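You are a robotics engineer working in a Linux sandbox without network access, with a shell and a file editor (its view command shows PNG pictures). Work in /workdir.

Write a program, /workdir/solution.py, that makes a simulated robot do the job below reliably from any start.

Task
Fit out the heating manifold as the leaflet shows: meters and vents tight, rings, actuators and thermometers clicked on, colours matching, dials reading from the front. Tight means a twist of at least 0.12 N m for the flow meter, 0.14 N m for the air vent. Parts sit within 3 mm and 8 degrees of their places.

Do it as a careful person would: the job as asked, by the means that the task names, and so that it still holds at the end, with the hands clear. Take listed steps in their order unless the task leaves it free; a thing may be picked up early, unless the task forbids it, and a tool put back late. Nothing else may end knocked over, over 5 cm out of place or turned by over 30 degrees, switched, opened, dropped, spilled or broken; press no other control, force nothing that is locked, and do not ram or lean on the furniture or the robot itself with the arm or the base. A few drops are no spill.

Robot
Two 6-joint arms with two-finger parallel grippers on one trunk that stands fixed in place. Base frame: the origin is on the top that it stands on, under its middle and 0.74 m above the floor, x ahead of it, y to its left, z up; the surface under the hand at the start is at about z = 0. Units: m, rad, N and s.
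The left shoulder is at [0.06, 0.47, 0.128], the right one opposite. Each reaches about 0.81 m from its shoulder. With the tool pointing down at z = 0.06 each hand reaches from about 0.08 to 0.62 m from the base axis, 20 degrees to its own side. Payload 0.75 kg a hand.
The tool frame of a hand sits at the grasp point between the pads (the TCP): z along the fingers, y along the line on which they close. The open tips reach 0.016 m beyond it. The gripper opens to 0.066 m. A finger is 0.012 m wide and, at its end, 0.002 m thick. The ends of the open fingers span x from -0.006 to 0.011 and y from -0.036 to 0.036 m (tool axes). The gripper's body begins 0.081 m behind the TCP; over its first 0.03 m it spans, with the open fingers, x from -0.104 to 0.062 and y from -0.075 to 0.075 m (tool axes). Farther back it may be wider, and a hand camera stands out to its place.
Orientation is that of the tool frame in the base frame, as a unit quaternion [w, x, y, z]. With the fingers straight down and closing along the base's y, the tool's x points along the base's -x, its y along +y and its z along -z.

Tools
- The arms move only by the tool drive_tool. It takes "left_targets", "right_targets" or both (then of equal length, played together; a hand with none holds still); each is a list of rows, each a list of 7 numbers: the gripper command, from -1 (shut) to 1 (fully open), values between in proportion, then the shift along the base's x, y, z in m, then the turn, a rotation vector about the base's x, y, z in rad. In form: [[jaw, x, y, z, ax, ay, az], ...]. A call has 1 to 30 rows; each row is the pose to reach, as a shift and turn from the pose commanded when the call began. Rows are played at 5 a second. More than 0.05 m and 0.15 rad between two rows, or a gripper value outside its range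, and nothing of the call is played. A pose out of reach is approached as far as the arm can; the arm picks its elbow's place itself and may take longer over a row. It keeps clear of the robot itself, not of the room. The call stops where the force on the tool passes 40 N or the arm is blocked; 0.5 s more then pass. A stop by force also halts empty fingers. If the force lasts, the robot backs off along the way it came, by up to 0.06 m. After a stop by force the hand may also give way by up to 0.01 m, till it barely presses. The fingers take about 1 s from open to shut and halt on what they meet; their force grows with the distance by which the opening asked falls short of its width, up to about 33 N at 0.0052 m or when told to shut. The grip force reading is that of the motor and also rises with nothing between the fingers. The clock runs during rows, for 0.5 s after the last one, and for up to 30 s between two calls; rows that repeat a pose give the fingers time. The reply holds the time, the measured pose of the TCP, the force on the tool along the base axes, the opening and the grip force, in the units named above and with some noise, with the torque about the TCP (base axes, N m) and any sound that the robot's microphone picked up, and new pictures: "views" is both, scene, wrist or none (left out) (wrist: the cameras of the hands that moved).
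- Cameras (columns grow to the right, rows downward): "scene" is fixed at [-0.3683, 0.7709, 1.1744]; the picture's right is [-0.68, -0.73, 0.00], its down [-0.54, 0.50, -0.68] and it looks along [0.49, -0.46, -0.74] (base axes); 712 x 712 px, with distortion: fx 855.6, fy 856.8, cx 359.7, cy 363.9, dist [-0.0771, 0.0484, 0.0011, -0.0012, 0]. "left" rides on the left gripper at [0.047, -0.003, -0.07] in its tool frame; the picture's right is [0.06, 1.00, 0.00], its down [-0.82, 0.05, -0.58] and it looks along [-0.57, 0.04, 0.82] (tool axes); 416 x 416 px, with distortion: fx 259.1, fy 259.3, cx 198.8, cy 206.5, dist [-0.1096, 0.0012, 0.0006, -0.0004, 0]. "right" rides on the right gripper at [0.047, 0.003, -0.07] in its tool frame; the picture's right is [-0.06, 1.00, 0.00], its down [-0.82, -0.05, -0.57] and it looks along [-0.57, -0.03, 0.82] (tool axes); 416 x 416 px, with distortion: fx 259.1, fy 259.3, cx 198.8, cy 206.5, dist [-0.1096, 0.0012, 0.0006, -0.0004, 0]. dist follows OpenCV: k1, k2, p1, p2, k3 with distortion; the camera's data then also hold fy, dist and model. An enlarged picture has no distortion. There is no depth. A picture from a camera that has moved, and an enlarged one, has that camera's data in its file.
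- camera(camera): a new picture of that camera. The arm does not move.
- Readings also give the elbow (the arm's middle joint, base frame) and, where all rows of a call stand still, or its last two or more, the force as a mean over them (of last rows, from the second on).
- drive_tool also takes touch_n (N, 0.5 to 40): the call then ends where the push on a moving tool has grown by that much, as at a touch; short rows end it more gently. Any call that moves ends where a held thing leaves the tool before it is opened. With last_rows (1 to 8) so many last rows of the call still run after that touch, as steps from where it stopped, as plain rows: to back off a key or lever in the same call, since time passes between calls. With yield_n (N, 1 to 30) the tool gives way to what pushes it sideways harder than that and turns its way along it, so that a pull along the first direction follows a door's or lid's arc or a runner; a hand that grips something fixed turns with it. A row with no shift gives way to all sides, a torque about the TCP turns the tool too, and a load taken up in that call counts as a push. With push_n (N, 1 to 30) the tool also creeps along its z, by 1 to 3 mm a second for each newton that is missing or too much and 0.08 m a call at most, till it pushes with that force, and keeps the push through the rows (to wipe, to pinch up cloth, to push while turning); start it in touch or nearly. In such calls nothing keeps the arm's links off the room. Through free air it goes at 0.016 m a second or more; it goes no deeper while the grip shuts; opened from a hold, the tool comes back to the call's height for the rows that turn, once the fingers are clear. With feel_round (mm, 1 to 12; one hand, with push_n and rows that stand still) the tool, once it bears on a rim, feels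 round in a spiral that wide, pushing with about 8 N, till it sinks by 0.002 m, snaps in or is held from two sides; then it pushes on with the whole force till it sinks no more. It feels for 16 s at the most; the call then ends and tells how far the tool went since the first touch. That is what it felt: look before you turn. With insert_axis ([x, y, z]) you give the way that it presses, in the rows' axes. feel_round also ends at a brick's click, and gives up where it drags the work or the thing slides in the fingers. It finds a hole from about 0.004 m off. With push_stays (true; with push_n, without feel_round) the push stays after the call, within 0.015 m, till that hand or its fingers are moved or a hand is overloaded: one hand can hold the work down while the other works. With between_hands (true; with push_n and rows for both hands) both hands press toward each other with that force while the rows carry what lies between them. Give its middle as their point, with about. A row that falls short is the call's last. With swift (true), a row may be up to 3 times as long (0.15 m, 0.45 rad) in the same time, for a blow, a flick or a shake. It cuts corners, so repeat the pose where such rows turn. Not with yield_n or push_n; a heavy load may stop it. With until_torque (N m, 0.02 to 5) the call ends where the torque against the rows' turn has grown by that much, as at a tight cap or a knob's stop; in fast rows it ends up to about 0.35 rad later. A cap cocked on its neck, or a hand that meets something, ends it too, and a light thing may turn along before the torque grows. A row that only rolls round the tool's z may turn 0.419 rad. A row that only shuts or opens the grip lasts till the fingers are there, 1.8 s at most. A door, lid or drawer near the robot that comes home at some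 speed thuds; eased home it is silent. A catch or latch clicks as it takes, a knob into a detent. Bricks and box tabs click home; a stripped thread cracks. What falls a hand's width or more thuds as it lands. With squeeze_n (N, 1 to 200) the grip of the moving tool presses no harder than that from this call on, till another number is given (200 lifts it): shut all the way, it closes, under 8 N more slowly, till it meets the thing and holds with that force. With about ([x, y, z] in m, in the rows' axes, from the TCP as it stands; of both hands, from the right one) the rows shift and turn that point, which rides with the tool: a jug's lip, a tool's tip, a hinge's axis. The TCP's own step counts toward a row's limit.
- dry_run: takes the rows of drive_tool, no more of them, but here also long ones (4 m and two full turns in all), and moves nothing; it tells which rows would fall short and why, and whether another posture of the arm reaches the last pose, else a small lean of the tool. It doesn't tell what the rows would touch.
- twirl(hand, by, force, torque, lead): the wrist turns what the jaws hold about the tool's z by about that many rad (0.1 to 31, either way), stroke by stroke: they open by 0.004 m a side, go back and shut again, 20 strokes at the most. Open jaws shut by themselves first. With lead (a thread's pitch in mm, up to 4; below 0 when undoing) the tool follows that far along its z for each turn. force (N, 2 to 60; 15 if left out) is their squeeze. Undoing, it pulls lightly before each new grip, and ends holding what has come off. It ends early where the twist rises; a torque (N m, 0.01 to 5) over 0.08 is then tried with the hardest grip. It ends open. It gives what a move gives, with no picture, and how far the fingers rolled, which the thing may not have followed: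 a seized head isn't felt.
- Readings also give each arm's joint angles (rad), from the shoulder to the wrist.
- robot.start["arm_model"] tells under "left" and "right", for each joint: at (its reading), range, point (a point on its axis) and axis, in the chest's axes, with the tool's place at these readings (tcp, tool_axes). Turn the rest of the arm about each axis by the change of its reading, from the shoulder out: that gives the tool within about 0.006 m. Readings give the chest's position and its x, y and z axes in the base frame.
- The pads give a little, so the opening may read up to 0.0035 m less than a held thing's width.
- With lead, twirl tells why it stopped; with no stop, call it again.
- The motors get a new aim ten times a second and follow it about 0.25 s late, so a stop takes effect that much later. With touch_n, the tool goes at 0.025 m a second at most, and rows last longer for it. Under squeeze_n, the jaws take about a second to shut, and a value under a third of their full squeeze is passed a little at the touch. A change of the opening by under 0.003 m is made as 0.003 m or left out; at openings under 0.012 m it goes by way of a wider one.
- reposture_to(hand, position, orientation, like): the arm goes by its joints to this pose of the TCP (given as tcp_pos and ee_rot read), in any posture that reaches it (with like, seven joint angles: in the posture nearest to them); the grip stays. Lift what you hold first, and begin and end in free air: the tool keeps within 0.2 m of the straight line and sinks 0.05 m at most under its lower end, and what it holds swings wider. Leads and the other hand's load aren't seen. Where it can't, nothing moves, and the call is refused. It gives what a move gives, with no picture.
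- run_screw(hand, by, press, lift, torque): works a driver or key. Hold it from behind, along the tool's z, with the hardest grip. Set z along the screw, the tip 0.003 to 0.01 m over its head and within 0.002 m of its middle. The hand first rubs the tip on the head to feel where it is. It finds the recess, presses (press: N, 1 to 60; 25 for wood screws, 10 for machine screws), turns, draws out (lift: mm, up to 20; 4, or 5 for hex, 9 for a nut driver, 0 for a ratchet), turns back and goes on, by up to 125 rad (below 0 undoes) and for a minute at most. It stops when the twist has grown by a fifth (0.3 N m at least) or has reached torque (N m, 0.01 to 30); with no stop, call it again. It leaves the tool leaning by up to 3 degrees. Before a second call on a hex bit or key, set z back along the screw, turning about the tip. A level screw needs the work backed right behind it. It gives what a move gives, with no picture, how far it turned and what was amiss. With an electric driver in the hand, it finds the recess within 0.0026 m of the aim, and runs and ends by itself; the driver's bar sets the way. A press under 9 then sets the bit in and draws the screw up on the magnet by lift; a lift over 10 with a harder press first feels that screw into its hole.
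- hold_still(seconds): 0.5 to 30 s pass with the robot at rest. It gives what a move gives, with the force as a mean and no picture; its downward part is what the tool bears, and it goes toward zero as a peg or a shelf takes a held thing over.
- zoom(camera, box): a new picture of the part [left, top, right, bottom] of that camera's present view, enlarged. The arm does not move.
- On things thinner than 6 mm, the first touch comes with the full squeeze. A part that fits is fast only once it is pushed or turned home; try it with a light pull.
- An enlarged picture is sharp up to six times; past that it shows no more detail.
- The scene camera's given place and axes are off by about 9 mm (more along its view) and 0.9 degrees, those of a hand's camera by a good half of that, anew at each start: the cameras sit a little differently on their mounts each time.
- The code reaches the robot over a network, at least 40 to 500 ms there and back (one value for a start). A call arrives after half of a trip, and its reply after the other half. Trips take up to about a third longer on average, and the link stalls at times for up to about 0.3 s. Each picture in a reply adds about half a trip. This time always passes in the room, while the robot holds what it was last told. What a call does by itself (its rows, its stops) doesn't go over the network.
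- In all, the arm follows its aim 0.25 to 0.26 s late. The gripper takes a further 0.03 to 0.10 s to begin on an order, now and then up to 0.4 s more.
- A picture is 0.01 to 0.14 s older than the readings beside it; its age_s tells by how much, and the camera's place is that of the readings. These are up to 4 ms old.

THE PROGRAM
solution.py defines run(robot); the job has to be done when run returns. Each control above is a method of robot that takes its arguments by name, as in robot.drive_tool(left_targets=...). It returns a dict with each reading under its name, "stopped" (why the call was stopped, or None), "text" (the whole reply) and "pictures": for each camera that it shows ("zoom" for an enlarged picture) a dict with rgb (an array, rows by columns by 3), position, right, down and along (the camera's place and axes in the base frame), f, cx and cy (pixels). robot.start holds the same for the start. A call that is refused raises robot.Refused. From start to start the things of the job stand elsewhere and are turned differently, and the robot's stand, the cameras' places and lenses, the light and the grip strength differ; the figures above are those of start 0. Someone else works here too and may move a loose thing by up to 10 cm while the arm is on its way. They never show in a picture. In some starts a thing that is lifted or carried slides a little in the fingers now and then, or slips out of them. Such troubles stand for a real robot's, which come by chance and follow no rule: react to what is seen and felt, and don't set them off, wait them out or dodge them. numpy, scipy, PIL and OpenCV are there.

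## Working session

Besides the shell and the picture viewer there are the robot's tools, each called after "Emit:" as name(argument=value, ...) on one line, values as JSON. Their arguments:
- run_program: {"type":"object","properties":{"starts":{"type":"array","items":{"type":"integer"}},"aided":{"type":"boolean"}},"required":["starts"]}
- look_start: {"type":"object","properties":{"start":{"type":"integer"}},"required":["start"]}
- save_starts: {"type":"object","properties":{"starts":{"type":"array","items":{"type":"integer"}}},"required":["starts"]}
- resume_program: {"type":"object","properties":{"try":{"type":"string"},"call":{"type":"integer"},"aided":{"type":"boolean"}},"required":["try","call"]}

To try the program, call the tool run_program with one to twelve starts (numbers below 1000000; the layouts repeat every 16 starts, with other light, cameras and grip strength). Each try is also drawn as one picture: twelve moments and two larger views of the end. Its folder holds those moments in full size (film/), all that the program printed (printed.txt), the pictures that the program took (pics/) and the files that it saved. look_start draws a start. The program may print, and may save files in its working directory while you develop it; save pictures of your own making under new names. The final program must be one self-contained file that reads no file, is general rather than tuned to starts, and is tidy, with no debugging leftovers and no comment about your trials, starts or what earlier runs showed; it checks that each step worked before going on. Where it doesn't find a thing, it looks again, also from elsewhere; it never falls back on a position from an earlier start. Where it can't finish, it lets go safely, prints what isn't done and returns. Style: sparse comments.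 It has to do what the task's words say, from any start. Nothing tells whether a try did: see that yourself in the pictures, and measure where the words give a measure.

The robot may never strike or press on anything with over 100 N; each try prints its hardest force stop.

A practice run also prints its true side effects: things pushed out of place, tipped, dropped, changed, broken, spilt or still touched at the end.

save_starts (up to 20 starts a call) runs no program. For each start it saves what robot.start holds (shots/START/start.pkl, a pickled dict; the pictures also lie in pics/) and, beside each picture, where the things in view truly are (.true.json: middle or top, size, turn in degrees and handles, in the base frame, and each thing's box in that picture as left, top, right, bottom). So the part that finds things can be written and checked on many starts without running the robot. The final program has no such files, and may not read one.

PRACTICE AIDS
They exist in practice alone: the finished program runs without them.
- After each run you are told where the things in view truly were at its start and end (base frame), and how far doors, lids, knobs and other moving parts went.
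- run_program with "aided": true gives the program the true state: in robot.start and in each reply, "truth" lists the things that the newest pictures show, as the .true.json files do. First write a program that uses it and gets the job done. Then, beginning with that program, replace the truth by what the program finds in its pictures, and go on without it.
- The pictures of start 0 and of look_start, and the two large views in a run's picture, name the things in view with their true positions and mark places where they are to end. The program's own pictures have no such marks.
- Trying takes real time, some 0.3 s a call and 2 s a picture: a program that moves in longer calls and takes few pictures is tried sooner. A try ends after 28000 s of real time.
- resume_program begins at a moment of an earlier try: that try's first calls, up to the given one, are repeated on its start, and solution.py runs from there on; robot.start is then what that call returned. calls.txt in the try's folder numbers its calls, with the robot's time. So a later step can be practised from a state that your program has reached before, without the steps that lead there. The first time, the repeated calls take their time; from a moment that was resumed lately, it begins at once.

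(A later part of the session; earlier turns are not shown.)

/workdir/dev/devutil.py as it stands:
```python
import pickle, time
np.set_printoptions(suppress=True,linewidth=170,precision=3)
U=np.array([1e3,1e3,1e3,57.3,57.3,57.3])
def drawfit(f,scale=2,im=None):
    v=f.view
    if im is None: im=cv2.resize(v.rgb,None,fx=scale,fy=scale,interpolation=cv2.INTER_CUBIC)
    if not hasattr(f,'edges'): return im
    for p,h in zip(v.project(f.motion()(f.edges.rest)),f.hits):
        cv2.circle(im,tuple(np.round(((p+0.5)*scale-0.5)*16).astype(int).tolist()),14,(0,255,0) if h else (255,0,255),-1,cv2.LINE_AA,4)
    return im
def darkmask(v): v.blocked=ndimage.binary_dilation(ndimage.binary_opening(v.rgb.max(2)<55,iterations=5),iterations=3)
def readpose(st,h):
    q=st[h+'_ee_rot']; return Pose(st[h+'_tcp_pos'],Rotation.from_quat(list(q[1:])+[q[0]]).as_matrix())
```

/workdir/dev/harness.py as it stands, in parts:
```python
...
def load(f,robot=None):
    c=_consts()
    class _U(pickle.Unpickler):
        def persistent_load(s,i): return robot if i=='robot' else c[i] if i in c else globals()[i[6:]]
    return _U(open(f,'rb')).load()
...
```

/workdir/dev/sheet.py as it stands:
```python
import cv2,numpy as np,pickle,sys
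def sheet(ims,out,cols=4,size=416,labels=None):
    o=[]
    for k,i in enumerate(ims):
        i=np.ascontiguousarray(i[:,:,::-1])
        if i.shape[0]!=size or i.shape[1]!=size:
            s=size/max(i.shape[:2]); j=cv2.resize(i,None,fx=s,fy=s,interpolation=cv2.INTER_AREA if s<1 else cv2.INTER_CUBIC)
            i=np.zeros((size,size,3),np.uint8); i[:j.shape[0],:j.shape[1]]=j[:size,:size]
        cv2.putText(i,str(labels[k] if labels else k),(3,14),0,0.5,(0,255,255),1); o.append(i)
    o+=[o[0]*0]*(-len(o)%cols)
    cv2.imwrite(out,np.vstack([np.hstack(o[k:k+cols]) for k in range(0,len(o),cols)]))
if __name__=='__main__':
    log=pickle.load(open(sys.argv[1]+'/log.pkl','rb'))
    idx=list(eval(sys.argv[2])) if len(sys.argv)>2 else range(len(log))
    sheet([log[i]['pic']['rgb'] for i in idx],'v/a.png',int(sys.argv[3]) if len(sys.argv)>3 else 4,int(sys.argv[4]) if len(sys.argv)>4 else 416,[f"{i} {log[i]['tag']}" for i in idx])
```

```bash
cd /workdir; grep -n "" runs/021_start0/log.txt | awk -F'[][ ]' '{print}' | sed -n 60,330p | cut -c1-170
```

```text
60:[84 181s]    bear 0 miss [-0.   0.2  0.5] F [-8.3 15.  -2.9] origin z 66.5
61:[88 184s]    sight True 488/0.90 cam change [-0.3 -0.  -0.2  0.  -0.  -0. ] local [-0.1 -0.1 -0.2]
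62:[88 184s]    site True 66.5 107/0.88
63:[88 184s] -- fasten
64:[93 202s]    sight True 383/0.87 cam change [ 0.2  0.   0.2  0.  -0.   0. ] local [0.2 0.  0.1]
65:[93 202s]    site True 64.2 77/0.67
66:[95 207s]    settle 0.5 of 0.9 in 1
67:[96 209s]    shut 23.8
68:[97 210s]    bear 4 miss [0.1 0.  0.9] F [4.5 5.2 9.9] 
69:[98 213s]    roll -5.4 twist 0.11 z 95.9 F [-3.3 -5.2  7.2]
70:[99 213s] REFUSED drive_tool -7.280997592879103 is not a number from -6.98132 to 6.98132
71:[99 213s] MISHAP None w 23.8 R [371.7 -36.3  95.9] yaw 56 tilt 1 q [ 0.99  0.72  0.92  0.01  1.52 -0.05]
72:[105 221s]    bear 0 miss [ 1.   1.  -1.1] F [-5.5 -6.1  0.7] 
73:[109 226s] -- fasten
74:[114 240s]    sight True 379/0.89 cam change [-0.2 -0.1 -0.  -0.  -0.   0. ] local [ 0. -0.  0.]
75:[114 240s]    site True 62.4 89/0.69
76:[117 246s]    settle 0.6 of 0.9 in 2
77:[118 248s]    shut 23.8
78:[119 249s]    bear 0 miss [ 0. -0. -0.] F [-0.5  0.8 -1.7] 
79:[120 252s]    roll -5.4 twist 0.09 z 96.2 F [-0.5 -1.9 -1.1]
80:[121 252s] REFUSED drive_tool -7.275132112389083 is not a number from -6.98132 to 6.98132
81:[121 252s] MISHAP None w 23.8 R [371.5 -36.8  96.2] yaw 57 tilt 0 q [ 0.98  0.71  0.93  0.02  1.52 -0.06]
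82:[122 252s] REFUSED drive_tool row 1 steps farther than a row can; nothing moved
83:[122 252s] -- fasten
84:[126 260s]    sight True 386/0.89 cam change [ 0.1  0.   0.1  0.  -0.  -0. ] local [0.1 0.  0.1]
85:[126 260s]    site True 62.1 76/0.60
86:[127 264s]    settle 0.9 of 0.9 in 0
87:[128 265s]    shut 23.8
88:[129 267s]    bear 0 miss [0. 0. 0.] F [-2.9 -3.7 -4.8] 
89:[130 269s]    roll -5.5 twist 0.12 z 93.4 F [-1.2 -3.4 -5.7]
90:[131 269s] REFUSED drive_tool -7.279534793347383 is not a number from -6.98132 to 6.98132
91:[131 269s] MISHAP None w 23.8 R [372.4 -35.3  93.4] yaw 57 tilt 0 q [ 0.99  0.71  0.94  0.01  1.49 -0.06]
92:[132 269s] REFUSED drive_tool row 1 steps farther than a row can; nothing moved
93:[132 269s] -- fasten
94:[136 277s]    sight True 386/0.87 cam change [-0.  -0.  -0.1 -0.  -0.   0. ] local [ 0. -0.  0.]
95:[136 277s]    site True 61.8 75/0.66
96:[141 286s]    settle 0.3 of 0.9 in 4
97:[142 288s]    shut 23.8
98:[143 289s]    bear 0 miss [0. 0. 0.] F [1.5 0.6 1. ] 
99:[144 291s]    roll -5.4 twist 0.1 z 92.7 F [-1.1 -2.8 -2.7]
100:[145 291s] REFUSED drive_tool -7.276188606143324 is not a number from -6.98132 to 6.98132
101:[145 291s] MISHAP None w 23.8 R [372.2 -35.8  92.7] yaw 56 tilt 0 q [ 0.98  0.71  0.94  0.01  1.49 -0.05]
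102:[146 291s] REFUSED drive_tool row 1 steps farther than a row can; nothing moved
103:[146 291s] -- fasten
104:[150 300s]    sight True 383/0.87 cam change [-0.1  0.1  0.1  0.  -0.  -0. ] local [0.  0.1 0.1]
105:[150 300s]    site True 61.7 73/0.61
106:[152 305s]    settle 0.8 of 0.9 in 1
107:[153 306s]    shut 23.8
108:[154 308s]    bear 0 miss [0. 0. 0.] F [5.8 8.1 3.5] 
109:[155 310s]    roll -5.4 twist 0.08 z 93.3 F [-5.8 -8.8 -5.3]
110:[156 310s] REFUSED drive_tool -7.28218762906439 is not a number from -6.98132 to 6.98132
111:[156 310s] MISHAP None w 23.8 R [371.6 -36.   93.3] yaw 56 tilt 0 q [ 0.99  0.72  0.93  0.01  1.51 -0.05]
112:[157 310s] REFUSED drive_tool row 1 steps farther than a row can; nothing moved
113:[157 310s] -- fasten
114:[161 318s]    sight True 391/0.89 cam change [-0.  -0.2 -0.  -0.  -0.  -0. ] local [-0.  -0.1  0. ]
115:[161 318s]    site True 60.3 80/0.72
116:[166 327s]    settle 0.6 of 0.9 in 4
117:[167 329s]    shut 23.5
118:[168 330s]    bear 0 miss [0. 0. 0.] F [5.1 6.9 2. ] 
119:[169 333s]    roll -5.4 twist 0.29 z 92.4 F [-3.  -6.8 -0.5]
120:[170 333s] REFUSED drive_tool -7.2768972129662615 is not a number from -6.98132 to 6.98132
121:[170 333s] MISHAP None w 24.0 R [371.7 -36.8  92.4] yaw 57 tilt 0 q [ 0.98  0.71  0.94  0.01  1.5  -0.06]
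122:[171 333s] REFUSED drive_tool row 1 steps farther than a row can; nothing moved
123:[171 333s] -- fasten
124:[175 341s]    sight True 397/0.87 cam change [-0.1  0.  -0.  -0.  -0.   0. ] local [-0.1 -0.1  0. ]
125:[175 341s]    site True 59.2 97/0.82
126:[178 347s]    settle 0.8 of 0.9 in 2
127:[179 349s]    shut 23.8
128:[180 350s]    bear 0 miss [-0.  -0.   0.1] F [-5.5 -9.6 -6.7] 
129:[181 354s] STOPPED: stopped in row 7 (right hand): the held thing left the tool; the commanded pose is now the measured one
130:[181 354s]    roll -5.4 twist -0.05 z 91.8 F [-1.3 -2.   0.2]
131:[182 354s] REFUSED drive_tool -7.2572282897887135 is not a number from -6.98132 to 6.98132
132:[182 354s] MISHAP None w 7.5 R [363.6 -49.4  91.8] yaw 56 tilt 4 q [ 0.98  0.71  0.95  0.02  1.57 -0.06]
133:[183 357s] STOPPED: stopped in row 11 (right hand): the held thing left the tool; the commanded pose is now the measured one
134:[183 357s]    bear 0 miss [-18.7  13.2   4.3] F [-1.3 -2.6 -0.2] 
135:[185 361s] -- fasten
136:[189 370s]    sight True 370/0.87 cam change [ 0.1  0.1 -0.   0.  -0.   0. ] local [ 0.  0. -0.]
137:[189 370s]    site True 59.2 102/0.81
138:[191 376s]    settle 0.8 of 0.9 in 1
139:[192 377s]    shut 23.8
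140:[193 378s]    bear 0 miss [0. 0. 0.] F [6.3 8.6 4.2] 
141:[194 381s]    roll -5.4 twist 0.32 z 91.9 F [-0.1 -0.5 -0.6]
142:[195 381s] REFUSED drive_tool row 1 steps farther than a row can; nothing moved
143:[195 381s] MISHAP None w 24.0 R [372.2 -35.4  91.9] yaw 57 tilt 0 q [ 0.99  0.72  0.93  0.01  1.5  -0.07]
144:[196 382s]    bear 0 miss [ 0.1 -0.  -0. ] F [ 2.2  1.9 -0.2] 
145:[199 387s] NOT DONE flow meter for purple
146:[199 387s] ===== flow meter for orange real 336
147:[199 387s] -- fetch
148:[199 387s] choose flow meter@[383.6 440.4  18.2] tilt 0 L [385.3 438.7  48.7] yaw 315 tilt 0 q [ 0.06 -0.01  2.23 -0.01  0.89 -0.74]
149:[203 397s]    dial 0.0
150:[204 401s]    settle 0.6 of 2.0 in 0
151:[205 403s]    settle 0.3 of 0.9 in 0
152:[206 404s]    shut 23.5
153:[207 406s] -- deliver
154:[210 411s]    sight True 238/0.85 cam change [ 0.1 -0.1 -0.3  0.   0.  -0. ] local [ 0.1 -0.1 -0.3]
155:[210 411s]    hold ['117/0.70', '151/0.84'] change [ 0.2  0.2 -3.3 -0.8 -3.4 -0. ] slant 3.7 w 23.5
156:[210 411s]    insert [372.8  19.7  66. ] L [371.2  16.3  92. ] yaw 240 tilt 4 q [ 1.01  0.67  1.01 -0.06  1.47 -1.09]
157:[213 417s]    settle 0.2 of 0.5 in 2
158:[215 420s]    bear 3 miss [0.7 0.3 2.6] F [ 3.  -3.   9.5] origin z 68.6
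159:[216 437s]    feel origin [373.7  19.9  67.3]
160:[217 438s]    bear 0 miss [-0.   0.1  0. ] F [ 1.7 -3.   1. ] origin z 67.3
161:[221 442s]    sight True 358/0.88 cam change [ 0.1 -0.1  0.3  0.   0.  -0. ] local [ 0.1 -0.1 -0. ]
162:[221 442s]    site True 66.7 109/0.99
163:[221 442s] -- fasten
164:[225 453s]    sight True 502/0.87 cam change [-0.1  0.2 -0.3  0.   0.   0. ] local [-0.   0.1 -0.2]
165:[225 453s]    site True 65.4 85/0.81
166:[227 458s]    settle 0.8 of 0.9 in 1
167:[228 460s]    shut 23.8
168:[229 462s]    bear 4 miss [-0.  -0.1  0.9] F [ 3.1 -3.5  9.7] 
169:[230 464s]    roll -0.0 twist 0.09 z 95.0 F [-0.7  0.9  3.9]
170:[231 466s]    roll -2.7 twist 0.13 z 94.2 F [-0.4  0.1  3.8]
171:[232 468s]    bear 0 miss [ 0.  -0.   0.1] F [-1.7  2.5 -0.7] 
172:[236 473s]    sight True 408/0.82 cam change [ 0.1 -0.1  0.1  0.  -0.   0. ] local [ 0.   0.  -0.1]
173:[236 473s]    site True 64.5 156/0.80
174:[237 476s]    settle 0.4 of 0.9 in 0
175:[238 478s]    shut 23.8
176:[239 479s]    bear 4 miss [-0.4  0.   0.7] F [1.2 0.1 7.9] 
177:[240 482s]    roll -0.0 twist 0.09 z 95.0 F [-3.8  5.3  2.2]
178:[241 484s]    roll -2.7 twist 0.14 z 94.4 F [-0.9  2.3  5. ]
179:[242 486s]    bear 0 miss [0.1 0.1 0.1] F [-4.6  8.1 -2.2] 
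180:[246 491s]    sight True 398/0.81 cam change [-0.1 -0.  -0.1  0.  -0.   0. ] local [-0.  -0.  -0.2]
181:[246 491s]    site True 63.0 171/0.87
182:[248 495s]    settle 0.3 of 0.9 in 1
183:[249 497s]    shut 23.8
184:[250 499s]    bear 4 miss [-0.  -0.2  0.8] F [ 3.5 -4.6 10. ] 
185:[251 501s]    roll -0.0 twist 0.13 z 93.8 F [-2.7  2.9  4.3]
186:[252 503s]    roll -2.7 twist 0.13 z 92.8 F [ 4.4 -8.5 10.5]
187:[253 505s]    bear 0 miss [0.  0.1 0.1] F [-5.6  9.4 -1.4] 
188:[257 510s]    sight True 403/0.82 cam change [-0. -0. -0.  0. -0.  0.] local [-0.  -0.  -0.1]
189:[257 510s]    site True 61.4 160/0.82
190:[258 513s]    settle 0.7 of 0.9 in 0
191:[259 514s]    shut 23.8
192:[260 516s]    bear 0 miss [ 0.   0.  -0.1] F [-2.7  4.8 -0.2] 
193:[261 518s]    roll -0.0 twist 0.25 z 93.4 F [-4.1  6.  -1.6]
194:[262 521s] STOPPED: stopped in row 5 (left hand): the held thing left the tool; the commanded pose is now the measured one
195:[262 521s]    roll -2.7 twist 0.0 z 95.8 F [-2.1  2.5 -0.7]
196:[263 522s]    bear 0 miss [0.  0.1 0.2] F [ -4.5   3.9 -10.2] 
197:[267 527s]    sight True 446/0.79 cam change [-0.1 -0.  -0.2  0.  -0.  -0. ] local [-0.1 -0.  -0.3]
198:[267 527s]    site True 60.6 139/0.81
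199:[269 532s]    settle 0.7 of 0.9 in 1
200:[270 533s]    shut 23.8
201:[271 535s]    bear 0 miss [0.  0.1 0. ] F [-3.2  5.8  0.1] 
202:[272 537s] STOPPED: stopped in row 7 (left hand): the held thing left the tool; the commanded pose is now the measured one
203:[272 537s]    roll -0.0 twist -0.08 z 96.0 F [-2.4  1.9  0. ]
204:[273 539s] STOPPED: stopped in row 5 (left hand): the held thing left the tool; the commanded pose is now the measured one
205:[273 539s]    roll -2.7 twist -0.05 z 97.9 F [ 0.6 -1.7  0.4]
206:[274 541s]    bear 0 miss [0.2 0.1 1. ] F [-1.6  0.9 -3.6] 
207:[276 549s] STOPPED: stopped in row 8 (left hand): the arm was blocked (hand on something outside); the commanded pose is now the measured one
208:[278 549s]    sight True 175/0.79 cam change [-0.2  0.3 -0.3 -0.  -0.   0. ] local [-0.2  0.1 -0.4]
209:[278 549s]    site True 61.5 186/0.84
210:[279 552s] STOPPED: stopped in row 4 (left hand): the arm was blocked (hand on something outside); the commanded pose is now the measured one
211:[279 552s] MISHAP ('stopped in row 4 (left hand): the arm was blocked (hand on something outside); the commanded pose is now the measured one',) w 34.0 L [372.4 -12. 
212:[280 554s]    bear 0 miss [ 0.1 -0.4  2.2] F [-1.4  2.5 -3.8] 
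213:[282 557s] -- fasten
214:[285 563s]    sight True 476/0.88 cam change [ 0.1 -0.4  0.4  0.   0.   0. ] local [-0.1 -0.2  0. ]
215:[285 563s]    site True 61.5 81/0.79
216:[287 568s]    settle 0.4 of 0.9 in 1
217:[288 570s]    shut 23.8
218:[289 571s]    bear 0 miss [0.  0.1 0.1] F [-1.8  2.8 -2.9] 
219:[290 574s] STOPPED: stopped in row 7 (left hand): the held thing left the tool; the commanded pose is now the measured one
220:[290 574s]    roll -0.0 twist -0.02 z 93.5 F [-0.3  1.   2.4]
221:[291 577s] STOPPED: stopped in row 6 (left hand): the held thing left the tool; the commanded pose is now the measured one
222:[291 577s]    roll -2.7 twist -0.11 z 100.1 F [-2.3  4.5  0.1]
223:[292 578s]    bear 0 miss [ 1.3 -1.9  2.8] F [-0.5  2.1 -2.9] 
224:[294 582s] STOPPED: stopped in row 7 (left hand): the force on the tool passed its limit at 46 N (the readings are from after the stop); the commanded pose is now the
225:[296 582s]    sight True 272/0.89 cam change [-0.   0.4  0.5 -0.  -0.   0. ] local [-0.1  0.2  0.5]
226:[296 582s]    site True 60.5 21/1.00
227:[297 586s] STOPPED: stopped in row 11 (left hand): the force on the tool passed its limit at 57 N (the readings are from after the stop); the commanded pose is now th
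228:[297 586s] MISHAP ('stopped in row 11 (left hand): the force on the tool passed its limit at 57 N (the readings are from after the stop); the commanded pose is now th
229:[298 588s]    bear 0 miss [ 2.  -1.   2.9] F [ 2.4 -2.  -1.6] 
230:[300 591s] -- fasten
231:[302 596s]    sight True 471/0.86 cam change [-0.  -0.3 -0.5 -0.   0.   0. ] local [-0.1 -0.1 -0. ]
232:[302 596s]    site True 61.2 87/0.81
233:[303 599s]    settle 0.6 of 0.9 in 0
234:[304 601s]    shut 23.8
235:[305 602s]    bear 0 miss [0.1 0.1 0. ] F [-3.7  5.9 -7. ] 
236:[306 605s]    roll -0.0 twist 0.41 z 93.0 F [-1.2  1.5 -2.1]
237:[307 606s]    bear 0 miss [0.  0.1 0. ] F [-5.   6.2 -8. ] 
238:[311 610s]    sight True 345/0.87 cam change [ 0.   0.2  0.4 -0.  -0.  -0. ] local [-0.   0.1  0.3]
239:[311 610s]    site True 61.2 117/0.93
240:[311 610s] done flow meter for orange
241:[311 610s] ===== flow meter for green real 547
242:[311 610s] -- fetch
243:[311 610s] choose flow meter@[372.3 491.8  18.1] tilt 0 L [373.6 494.   48.6] yaw 60 tilt 0 q [-0.14 -0.04  2.26 -0.01  0.88  0.9 ]
244:[315 622s]    settle 0.7 of 2.0 in 0
245:[317 625s]    settle 0.5 of 0.9 in 1
246:[318 626s]    shut 23.5
247:[319 628s] -- deliver
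248:[323 636s]    sight True 292/0.83 cam change [ 0.1  0.2 -0.2  0.   0.  -0. ] local [ 0.   0.2 -0.2]
249:[323 636s]    hold ['110/0.71', '128/0.78'] change [-0.   0.1 -2.9 -0.5 -2.7  0. ] slant 2.9 w 23.5
250:[323 636s]    insert [373.5  74.7  66. ] L [371.6  71.2  93. ] yaw 240 tilt 3 q [ 0.95  0.49  1.33 -0.05  1.32 -1.15]
251:[328 645s]    settle 0.4 of 0.5 in 4
252:[330 648s]    bear 3 miss [1.  1.  2.3] F [ 2.2 -0.9 10.9] origin z 68.4
253:[331 665s]    feel origin [374.6  74.7  66.2]
254:[332 666s]    bear 0 miss [-0.2  0.4  0.1] F [  9.4 -10.4  -2.5] origin z 66.3
255:[336 670s]    sight True 434/0.87 cam change [-0.1 -0.1  0.3 -0.   0.   0. ] local [-0.1  0.1  0. ]
256:[336 670s]    site False None 13/0.12
257:[336 670s] MISHAP ('the flow meter for green is not in its place',) w 36.7 L [359.8  78.8 161. ] yaw 238 tilt 2 q [ 0.95  0.4   1.24 -0.03  1.49 -1.18]
258:[337 673s]    bear 0 miss [ 0.9 -0.5  0.5] F [ 5.  -6.   0.8] 
259:[339 676s] -- fetch
260:[339 676s] -- fasten
261:[343 685s]    sight True 418/0.89 cam change [-0.  -0.2 -0.1 -0.   0.   0. ] local [-0.1 -0.1 -0.1]
262:[343 685s]    site False None 27/0.25
263:[343 685s] MISHAP ('the flow meter for green is not in its place',) w 33.8 L [373.4  74.6 158.5] yaw 101 tilt 0 q [ 0.93  0.42  1.2  -0.01  1.48  2.68]
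264:[344 688s]    bear 0 miss [-0.5  0.7 -0.6] F [-2.5  3.4 -2.7] 
265:[346 691s] -- fetch
266:[346 691s] -- fasten
267:[349 693s]    sight True 425/0.90 cam change [-0.   0.1 -0.  -0.  -0.   0. ] local [-0.1 -0.  -0.1]
268:[349 693s]    site False None 13/0.10
269:[349 693s] MISHAP ('the flow meter for green is not in its place',) w 33.8 L [373.4  76.2 158.9] yaw 101 tilt 1 q [ 0.93  0.42  1.21 -0.01  1.48  2.68]
270:[350 696s]    bear 0 miss [-0.7  0.5 -0.8] F [-2.5  3.4 -1.6] 
271:[352 699s] -- fetch
272:[352 699s] -- fasten
273:[355 701s]    sight True 421/0.90 cam change [ 0.1 -0.   0.1  0.   0.   0. ] local [-0. -0. -0.]
274:[355 701s]    site False None 17/0.13
275:[355 701s] MISHAP ('the flow meter for green is not in its place',) w 33.8 L [372.7  74.8 159.6] yaw 101 tilt 0 q [ 0.93  0.42  1.21 -0.01  1.48  2.67]
276:[356 704s]    bear 0 miss [ 1.2  0.4 -0.6] F [-0.8  0.  -0.4] 
277:[358 707s] -- fetch
278:[358 707s] -- fasten
279:[361 709s]    sight True 430/0.92 cam change [0.1 0.1 0.1 0.  0.  0. ] local [0.1 0.  0. ]
280:[361 709s]    site False None 15/0.12
281:[361 709s] MISHAP ('the flow meter for green is not in its place',) w 33.8 L [372.7  75.4 158.3] yaw 101 tilt 1 q [ 0.93  0.42  1.21 -0.01  1.48  2.68]
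282:[362 712s]    bear 0 miss [-0.1  0.4 -0.5] F [-0.8  0.  -0.9] 
283:[364 715s] -- fetch
284:[364 715s] -- fasten
285:[367 717s]    sight True 424/0.89 cam change [ 0.  -0.  -0.1  0.   0.   0. ] local [ 0.1  0.  -0. ]
286:[367 717s]    site False None 32/0.28
287:[367 717s] MISHAP ('the flow meter for green is not in its place',) w 33.8 L [372.8  75.2 158.1] yaw 101 tilt 0 q [ 0.93  0.42  1.21 -0.01  1.48  2.67]
288:[368 720s]    bear 0 miss [-0.3  1.  -0.6] F [-2.4  3.9 -3.2] 
289:[370 723s] -- fetch
290:[370 723s] -- fasten
291:[373 725s]    sight True 427/0.90 cam change [-0.1  0.1  0.1  0.  -0.   0. ] local [-0.   0.1  0. ]
292:[373 725s]    site False None 25/0.24
293:[373 725s] MISHAP ('the flow meter for green is not in its place',) w 33.8 L [373.2  75.2 159.1] yaw 101 tilt 0 q [ 0.93  0.42  1.21 -0.01  1.48  2.68]
294:[374 728s]    bear 0 miss [-0.5  1.  -0.3] F [-2.9  3.3 -2.8] 
295:[376 731s] -- fetch
296:[376 731s] -- fasten
297:[379 733s]    sight True 423/0.90 cam change [ 0.1 -0.2 -0.1  0.   0.   0. ] local [ 0.1 -0.1 -0.1]
298:[379 733s]    site False None 14/0.15
299:[379 733s] MISHAP ('the flow meter for green is not in its place',) w 33.8 L [372.   74.9 158.8] yaw 101 tilt 1 q [ 0.93  0.42  1.2  -0.01  1.49  2.68]
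300:[380 736s]    bear 0 miss [ 1.3 -0.8 -0.6] F [ 0.7 -0.8 -1.4] 
301:[382 739s] NOT DONE flow meter for green
302:[382 739s] ===== flow meter for yellow real 661
303:[382 739s] -- fetch
304:[382 739s] choose flow meter@[373.5  74.7  66.2] tilt 0 L [374.8  72.6  96.7] yaw 300 tilt 0 q [ 0.93  0.46  1.35 -0.01  1.29 -0.13]
305:[386 746s]    sight True 381/0.91 cam change [-0.1  0.1  0.1 -0.  -0.  -0. ] local [0. 0. 0.]
306:[386 746s]    lost flow meter@[373.5  74.7  66.2] tilt 0 view 386
307:[386 746s] MISHAP ('the flow meter is not where it was seen',) w 48.8 L [375.4  73.2 157.3] yaw 300 tilt 1 q [ 0.93  0.44  1.19 -0.01  1.49 -0.14]
308:[387 750s]    bear 0 miss [-0.1  0.2 -0.4] F [ 0.4 -0.6 -1. ] 
309:[389 752s] -- fetch
310:[389 752s] choose flow meter@[361.  544.7  18. ] tilt 0 L [363.4 544.1  48.5] yaw 345 tilt 0 q [-0.31 -0.04  2.26 -0.01  0.88 -0.59]
311:[393 760s]    settle 1.4 of 2.0 in 0
312:[394 762s]    settle 0.4 of 0.9 in 0
313:[395 763s]    shut 23.2
314:[396 765s] -- deliver
315:[399 770s]    sight True 306/0.87 cam change [-0.3  0.5  0.3  0.  -0.   0. ] local [-0.2  0.4  0.3]
316:[399 770s]    hold ['116/0.67', '122/0.71'] change [-0.   0.1 -0.1 -0.   0.   0. ] slant 0.0 w 23.2
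317:[399 770s]    insert [374.2 129.7  66. ] L [374.1 128.   94.9] yaw 270 tilt 0 q [ 0.85  0.33  1.58 -0.01  1.2  -0.73]
318:[400 773s]    settle 0.4 of 0.5 in 0
319:[402 776s]    bear 3 miss [0.4 1.1 0.3] F [ 0.9 -1.2  9.6] origin z 66.3
320:[403 778s]    bear 0 miss [0.  0.1 0.1] F [-0.9  0.3  0.7] origin z 66.4
321:[407 781s]    sight True 429/0.90 cam change [ 0.2 -0.4 -0.2 -0.   0.   0. ] local [ 0.  -0.   0.1]
322:[407 781s]    site True 65.7 103/0.94
323:[407 781s] -- fasten
324:[411 792s]    sight True 392/0.87 cam change [ 0.2 -0.  -0.1 -0.   0.   0. ] local [ 0.1 -0.  -0. ]
325:[411 792s]    site True 66.2 87/0.84
326:[414 798s]    settle 0.5 of 0.9 in 2
327:[415 800s]    shut 23.8
328:[416 802s]    bear 4 miss [-0.2 -0.1  0.6] F [-1.7  2.   6.1] 
329:[417 804s]    roll -0.0 twist 0.13 z 98.0 F [-0.3  0.2  6.9]
330:[418 806s]    roll -2.7 twist 0.13 z 97.2 F [-2.2  2.6  4.1]
```

```bash
cd /workdir; cat dev/common.py; cat > dev/lc.py <<'EOF'
import sys,pickle,numpy as np
from scipy.spatial.transform import Rotation
run,a,b=sys.argv[1],int(sys.argv[2]),int(sys.argv[3])
st,calls=pickle.load(open(f'/workdir/runs/{run}/calls.pkl','rb'))
for n,name,kw,r in calls:
    if a<=n<=b:
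        if isinstance(r,tuple): print(n,name,r); continue
        h='left' if ('left_targets' in kw or kw.get('hand')=='left' or kw.get('camera')=='left') else 'right'
        rows=kw.get(h+'_targets')
        opt={k:v for k,v in kw.items() if not k.endswith('targets') and k not in('position','orientation','like')}
        s=f"{n} {name[:6]} t{r.get('t',0):.1f} {opt or ''}"
        if rows: s+=f" {len(rows)}r j{rows[-1][0]:.2f} d{np.round(np.array(rows[-1][1:4])*1000,1)} {np.round(rows[-1][4:],3)}"
        if h+'_tcp_pos' in r:
            w,x,y,z=r[h+'_ee_rot']; R=Rotation.from_quat([x,y,z,w]).as_matrix()
            s+=f" -> {np.round(np.array(r[h+'_tcp_pos'])*1000,1)} ax{np.round(R[:2,2],3)} w{r[h+'_gripper_width']*1000:.1f} g{r[h+'_finger_force']} F{r[h+'_ft_force']} Tz{r[h+'_ft_torque'][2]} q5 {r[h+'_joint angles'][-1]}"
        if r.get('stopped'): s+=' STOP '+r['stopped'][:60]
        if r.get('heard'): s+=' HEARD '+str(r['heard'])
        print(s)
EOF
python dev/lc.py 021_start0 257 310
```

```text
import sys,pickle,json,glob,time; sys.path.insert(0,'/workdir/dev')
for _f in sorted(glob.glob('/workdir/src/[a-y]_*.py')): exec(compile(open(_f).read(),_f,'exec'))
from sheet import sheet
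exec(open('/workdir/dev/devutil.py').read())
def loadpic(base):
    p=json.load(open(base+'.json')); p['rgb']=cv2.imread(base+'.png')[:,:,::-1].copy(); return p
exec(open('/workdir/dev/harness.py').read())
def loadcalls(run):
    st,calls=pickle.load(open(f'/workdir/runs/{run}/calls.pkl','rb')); return unpack(st),calls
257 camera t0.0 {'camera': 'left'}
258 drive_ t512.8  1r j0.03 d[-2.7 -0.5  5.2] [-0.008 -0.013 -0.014] -> [351.4  28.9  94.9] ax[ 0.02  -0.034] w33.8 g0.1 F[8.0, -11.1, 0.9] Tz-0.01 q5 2.676
259 drive_ t514.5 {'squeeze_n': 18} 1r j-1.00 d[0. 0. 0.] [0. 0. 0.] -> [351.9  30.8  95.2] ax[ 0.026 -0.028] w23.8 g15.8 F[2.0, -0.1, -0.8] Tz0.05 q5 2.677
260 drive_ t515.8  2r j-1.00 d[ 2.2  0.1 -4. ] [ 0.004  0.004 -0.001] -> [351.9  30.8  95.1] ax[ 0.026 -0.028] w23.8 g15.2 F[-2.7, 4.8, -0.2] Tz0.1 q5 2.677
261 drive_ t518.0  7r j-1.00 d[0. 0. 0.] [ 0.076 -0.165 -2.694] -> [352.3  30.1  94.6] ax[ 0.005 -0.046] w24.0 g16.1 F[-4.1, 6.0, -1.6] Tz0.26 q5 -0.024
262 drive_ t520.6  7r j-1.00 d[0. 0. 0.] [ 0.076 -0.165 -2.691] -> [366.3  34.7  97.1] ax[ 0.029 -0.03 ] w6.0 g31.5 F[-2.1, 2.5, -0.7] Tz0.01 q5 -1.866 STOP stopped in row 5 (left hand): the held thing left the tool; 
263 drive_ t522.3  4r j-1.00 d[ 1.5 -2.1 12.7] [-0.023 -0.016  0.   ] -> [366.3  34.8  97.3] ax[ 0.031 -0.03 ] w6.0 g16.2 F[-4.5, 3.9, -10.2] Tz-0.02 q5 -1.866
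264 drive_ t523.8  1r j0.03 d[0. 0. 0.] [0. 0. 0.] -> [366.   33.6  98.6] ax[ 0.032 -0.035] w34.0 g0.2 F[2.1, -3.5, -4.3] Tz0.08 q5 -1.866
265 drive_ t527.0  12r j0.03 d[0. 0. 0.] [-0.204  0.238  4.531] -> [362.6  30.6 106.6] ax[-0.014 -0.031] w34.5 g1.7 F[4.3, -8.3, 3.0] Tz-0.14 q5 2.648
266 camera t0.0 {'camera': 'left'}
267 camera t0.0 {'camera': 'left'}
268 drive_ t530.2  3r j0.03 d[-17.2  -5.6   1.3] [-0.002 -0.003 -0.028] -> [352.3  26.5 104.6] ax[-0.004 -0.034] w34.0 g0.0 F[8.0, -12.3, 0.2] Tz-0.1 q5 2.663
269 drive_ t531.7  3r j0.03 d[ -0.7   2.5 -10.1] [ 0.006 -0.031 -0.002] -> [351.4  30.1  94.2] ax[ 0.024 -0.03 ] w34.0 g0.0 F[8.8, -10.7, 0.1] Tz-0.11 q5 2.674
270 drive_ t533.4 {'squeeze_n': 18} 1r j-1.00 d[0. 0. 0.] [0. 0. 0.] -> [352.   30.7  95. ] ax[ 0.03  -0.032] w23.8 g15.7 F[4.2, -4.9, 0.1] Tz-0.09 q5 2.674
271 drive_ t534.6  2r j-1.00 d[ 2.2  0.1 -4. ] [ 0.004  0.004 -0.001] -> [352.   30.8  95. ] ax[ 0.03  -0.032] w23.8 g16.0 F[-3.2, 5.8, 0.1] Tz-0.06 q5 2.674
272 drive_ t537.2  7r j-1.00 d[0. 0. 0.] [ 0.194 -0.124 -2.69 ] -> [366.1  14.8  98.2] ax[ 0.12  -0.068] w5.0 g9.2 F[-2.4, 1.9, 0.0] Tz-0.09 q5 0.134 STOP stopped in row 7 (left hand): the held thing left the tool; 
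273 drive_ t539.3  7r j-1.00 d[0. 0. 0.] [ 0.344 -0.193 -2.833] -> [341.6   2.8  99.8] ax[ 0.06  -0.069] w0.0 g25.4 F[0.6, -1.7, 0.4] Tz-0.05 q5 -1.492 STOP stopped in row 5 (left hand): the held thing left the tool; 
274 drive_ t541.0  4r j-1.00 d[ 1.3 -2.1 13.2] [-0.024 -0.014  0.   ] -> [341.8   2.9 100.8] ax[ 0.06  -0.071] w0.0 g25.8 F[-1.6, 0.9, -3.6] Tz-0.14 q5 -1.491
275 drive_ t546.2  1r j0.03 d[0. 0. 0.] [0. 0. 0.] -> [335.2  11.9 102.1] ax[ 0.034 -0.033] w30.0 g0.1 F[-7.4, 11.3, 2.4] Tz-0.16 q5 -1.491
276 drive_ t548.6  11r j0.03 d[0. 0. 0.] [-0.308  0.388  4.135] -> [351.1  -2.6 117. ] ax[ 0.097 -0.074] w33.8 g0.1 F[4.8, -5.7, 4.5] Tz-0.73 q5 0.297 STOP stopped in row 8 (left hand): the arm was blocked (hand on s
277 camera t0.0 {'camera': 'left'}
278 camera t0.0 {'camera': 'left'}
279 drive_ t551.8  21r j0.03 d[ 2.9 31.6 -4.7] [-0.165  0.183  2.428] -> [351.1  -2.7 117.2] ax[ 0.108 -0.076] w34.0 g0.1 F[0.5, 3.5, -2.4] Tz-0.67 q5 0.304 STOP stopped in row 4 (left hand): the arm was blocked (hand on s
280 drive_ t553.5  4r j0.03 d[ 1.  -1.7 13.6] [-0.024 -0.014  0.   ] -> [351.2  -3.1 119.4] ax[ 0.108 -0.075] w34.0 g0.2 F[-1.4, 2.5, -3.8] Tz-0.11 q5 0.314
281 drive_ t555.8  7r j0.03 d[ 0.7  0.4 47.7] [0.005 0.004 0.009] -> [351.7  -4.  179.9] ax[ 0.12  -0.096] w34.0 g0.1 F[-9.0, 13.7, -4.8] Tz0.01 q5 0.319
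282 repost t556.9 {'hand': 'left'} -> [352.2  -4.7 179.3] ax[ 0.119 -0.093] w34.0 g0.0 F[5.6, -8.4, 4.0] Tz-0.02 q5 0.319
283 drive_ t562.8  23r j0.03 d[  0.4  35.7 -18.4] [-0.189  0.256  2.391] -> [351.   30.3 156. ] ax[ 0.027 -0.027] w34.0 g0.1 F[6.5, -10.2, 1.5] Tz-0.13 q5 2.676
284 camera t0.0 {'camera': 'left'}
285 camera t0.0 {'camera': 'left'}
286 drive_ t566.8  7r j0.03 d[  2.   -1.9 -73.3] [ 0.017  0.01  -0.003] -> [352.3  29.5  96.8] ax[ 0.03  -0.029] w34.0 g0.0 F[1.7, -0.7, 3.7] Tz-0.08 q5 2.677
287 drive_ t568.1  2r j0.03 d[-4.2 -2.  -1.5] [ 0.003  0.002 -0.009] -> [351.6  29.6  94.7] ax[ 0.03  -0.027] w34.0 g0.2 F[0.8, 0.2, 1.2] Tz-0.07 q5 2.679
288 drive_ t569.8 {'squeeze_n': 18} 1r j-1.00 d[0. 0. 0.] [0. 0. 0.] -> [351.8  29.5  94.4] ax[ 0.027 -0.027] w23.8 g16.1 F[-1.7, 1.6, 3.3] Tz0.04 q5 2.679
289 drive_ t571.3  3r j-1.00 d[ 2.9 -0.1  8.1] [-0.014 -0.01   0.002] -> [351.8  29.6  94.5] ax[ 0.027 -0.027] w23.8 g16.3 F[-1.8, 2.8, -2.9] Tz0.02 q5 2.679
290 drive_ t574.1  7r j-1.00 d[0. 0. 0.] [ 0.117 -0.14  -2.694] -> [344.5  41.9  94.3] ax[-0.005  0.023] w9.0 g14.0 F[-0.3, 1.0, 2.4] Tz-0.02 q5 -0.016 STOP stopped in row 7 (left hand): the held thing left the tool; 
291 drive_ t576.6  7r j-1.00 d[0. 0. 0.] [-0.015  0.064 -2.707] -> [370.5  54.9 100.7] ax[-0.021  0.031] w0.0 g25.7 F[-2.3, 4.5, 0.1] Tz-0.11 q5 -2.122 STOP stopped in row 6 (left hand): the held thing left the tool; 
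292 drive_ t578.2  4r j-1.00 d[ 1.4 -1.9 12.1] [-0.022 -0.016 -0.   ] -> [371.8  53.  103.6] ax[-0.017  0.023] w0.0 g25.6 F[-0.5, 2.1, -2.9] Tz-0.04 q5 -2.121
293 drive_ t579.7  1r j0.03 d[0. 0. 0.] [0. 0. 0.] -> [373.   51.4 103.9] ax[-0.011  0.016] w34.0 g0.0 F[7.2, -8.0, -1.2] Tz0.04 q5 -2.121
294 drive_ t581.9  12r j0.03 d[0. 0. 0.] [ 0.025 -0.045  4.799] -> [361.5  64.2 116.7] ax[-0.049  0.114] w33.8 g0.3 F[-0.4, 0.4, 1.6] Tz-0.07 q5 0.093 STOP stopped in row 7 (left hand): the force on the tool passed i
295 camera t0.0 {'camera': 'left'}
296 camera t0.0 {'camera': 'left'}
297 drive_ t586.5  23r j0.03 d[-11.3 -37.7  -6.4] [-0.061 -0.11   2.537] -> [340.7  63.3 123.1] ax[-0.039  0.141] w33.0 g0.1 F[-1.6, 2.1, 4.0] Tz0.1 q5 0.908 STOP stopped in row 11 (left hand): the force on the tool passed 
298 drive_ t587.9  3r j0.03 d[ 1.  -1.5 11.1] [-0.022 -0.015  0.   ] -> [342.7  62.3 126.1] ax[-0.031  0.131] w34.0 g0.0 F[2.4, -2.0, -1.6] Tz0.08 q5 0.906
299 drive_ t590.0  6r j0.03 d[ 2.8 -0.4 42.8] [-0.005 -0.005 -0.002] -> [345.   60.1 178.1] ax[-0.01   0.106] w34.5 g0.1 F[-6.8, 11.7, -4.4] Tz0.08 q5 0.894
300 repost t591.1 {'hand': 'left'} -> [345.   59.8 178.1] ax[-0.012  0.106] w34.5 g0.0 F[1.4, -1.5, 0.9] Tz0.02 q5 0.894
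301 drive_ t595.8  18r j0.03 d[  4.  -31.  -16.7] [-0.147 -0.055  1.768] -> [351.6  29.7 153.8] ax[ 0.024 -0.021] w34.5 g0.0 F[8.5, -12.9, 2.6] Tz-0.09 q5 2.674
302 camera t0.0 {'camera': 'left'}
303 drive_ t599.3  7r j0.03 d[  1.5  -1.3 -71.4] [0.012 0.009 0.002] -> [351.4  29.9  94.1] ax[ 0.03  -0.032] w34.5 g0.1 F[2.5, -2.2, 2.0] Tz-0.14 q5 2.681
304 drive_ t600.9 {'squeeze_n': 18} 1r j-1.00 d[0. 0. 0.] [0. 0. 0.] -> [351.8  29.6  92.7] ax[ 0.03  -0.032] w23.8 g15.8 F[-3.4, 5.6, -0.4] Tz-0.04 q5 2.681
305 drive_ t602.5  3r j-1.00 d[ 2.4 -0.4  8.1] [-0.013 -0.011 -0.002] -> [351.9  29.7  92.7] ax[ 0.03  -0.032] w23.8 g15.7 F[-3.7, 5.9, -7.0] Tz0.0 q5 2.681
306 drive_ t604.7  7r j-1.00 d[0. 0. 0.] [ 0.128 -0.157 -2.692] -> [351.6  29.9  94.3] ax[ 0.028 -0.033] w24.0 g15.9 F[-1.2, 1.5, -2.1] Tz0.41 q5 0.002
307 drive_ t606.5  2r j-1.00 d[-0.3  0.5  1.6] [-0.     0.004  0.021] -> [351.6  30.   94.3] ax[ 0.027 -0.03 ] w23.5 g16.3 F[-5.0, 6.2, -8.0] Tz0.08 q5 -0.005
308 drive_ t607.8  1r j0.03 d[0. 0. 0.] [0. 0. 0.] -> [351.5  30.2  94.4] ax[ 0.027 -0.03 ] w33.5 g0.1 F[3.2, -5.8, -0.7] Tz0.0 q5 -0.005
309 drive_ t610.1  7r j0.03 d[ 0.5  1.6 61.8] [0.003 0.001 0.003] -> [351.6  31.2 158.1] ax[ 0.026 -0.028] w33.5 g0.0 F[-5.4, 9.2, -5.0] Tz0.02 q5 -0.005
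310 camera t0.0 {'camera': 'left'}
```

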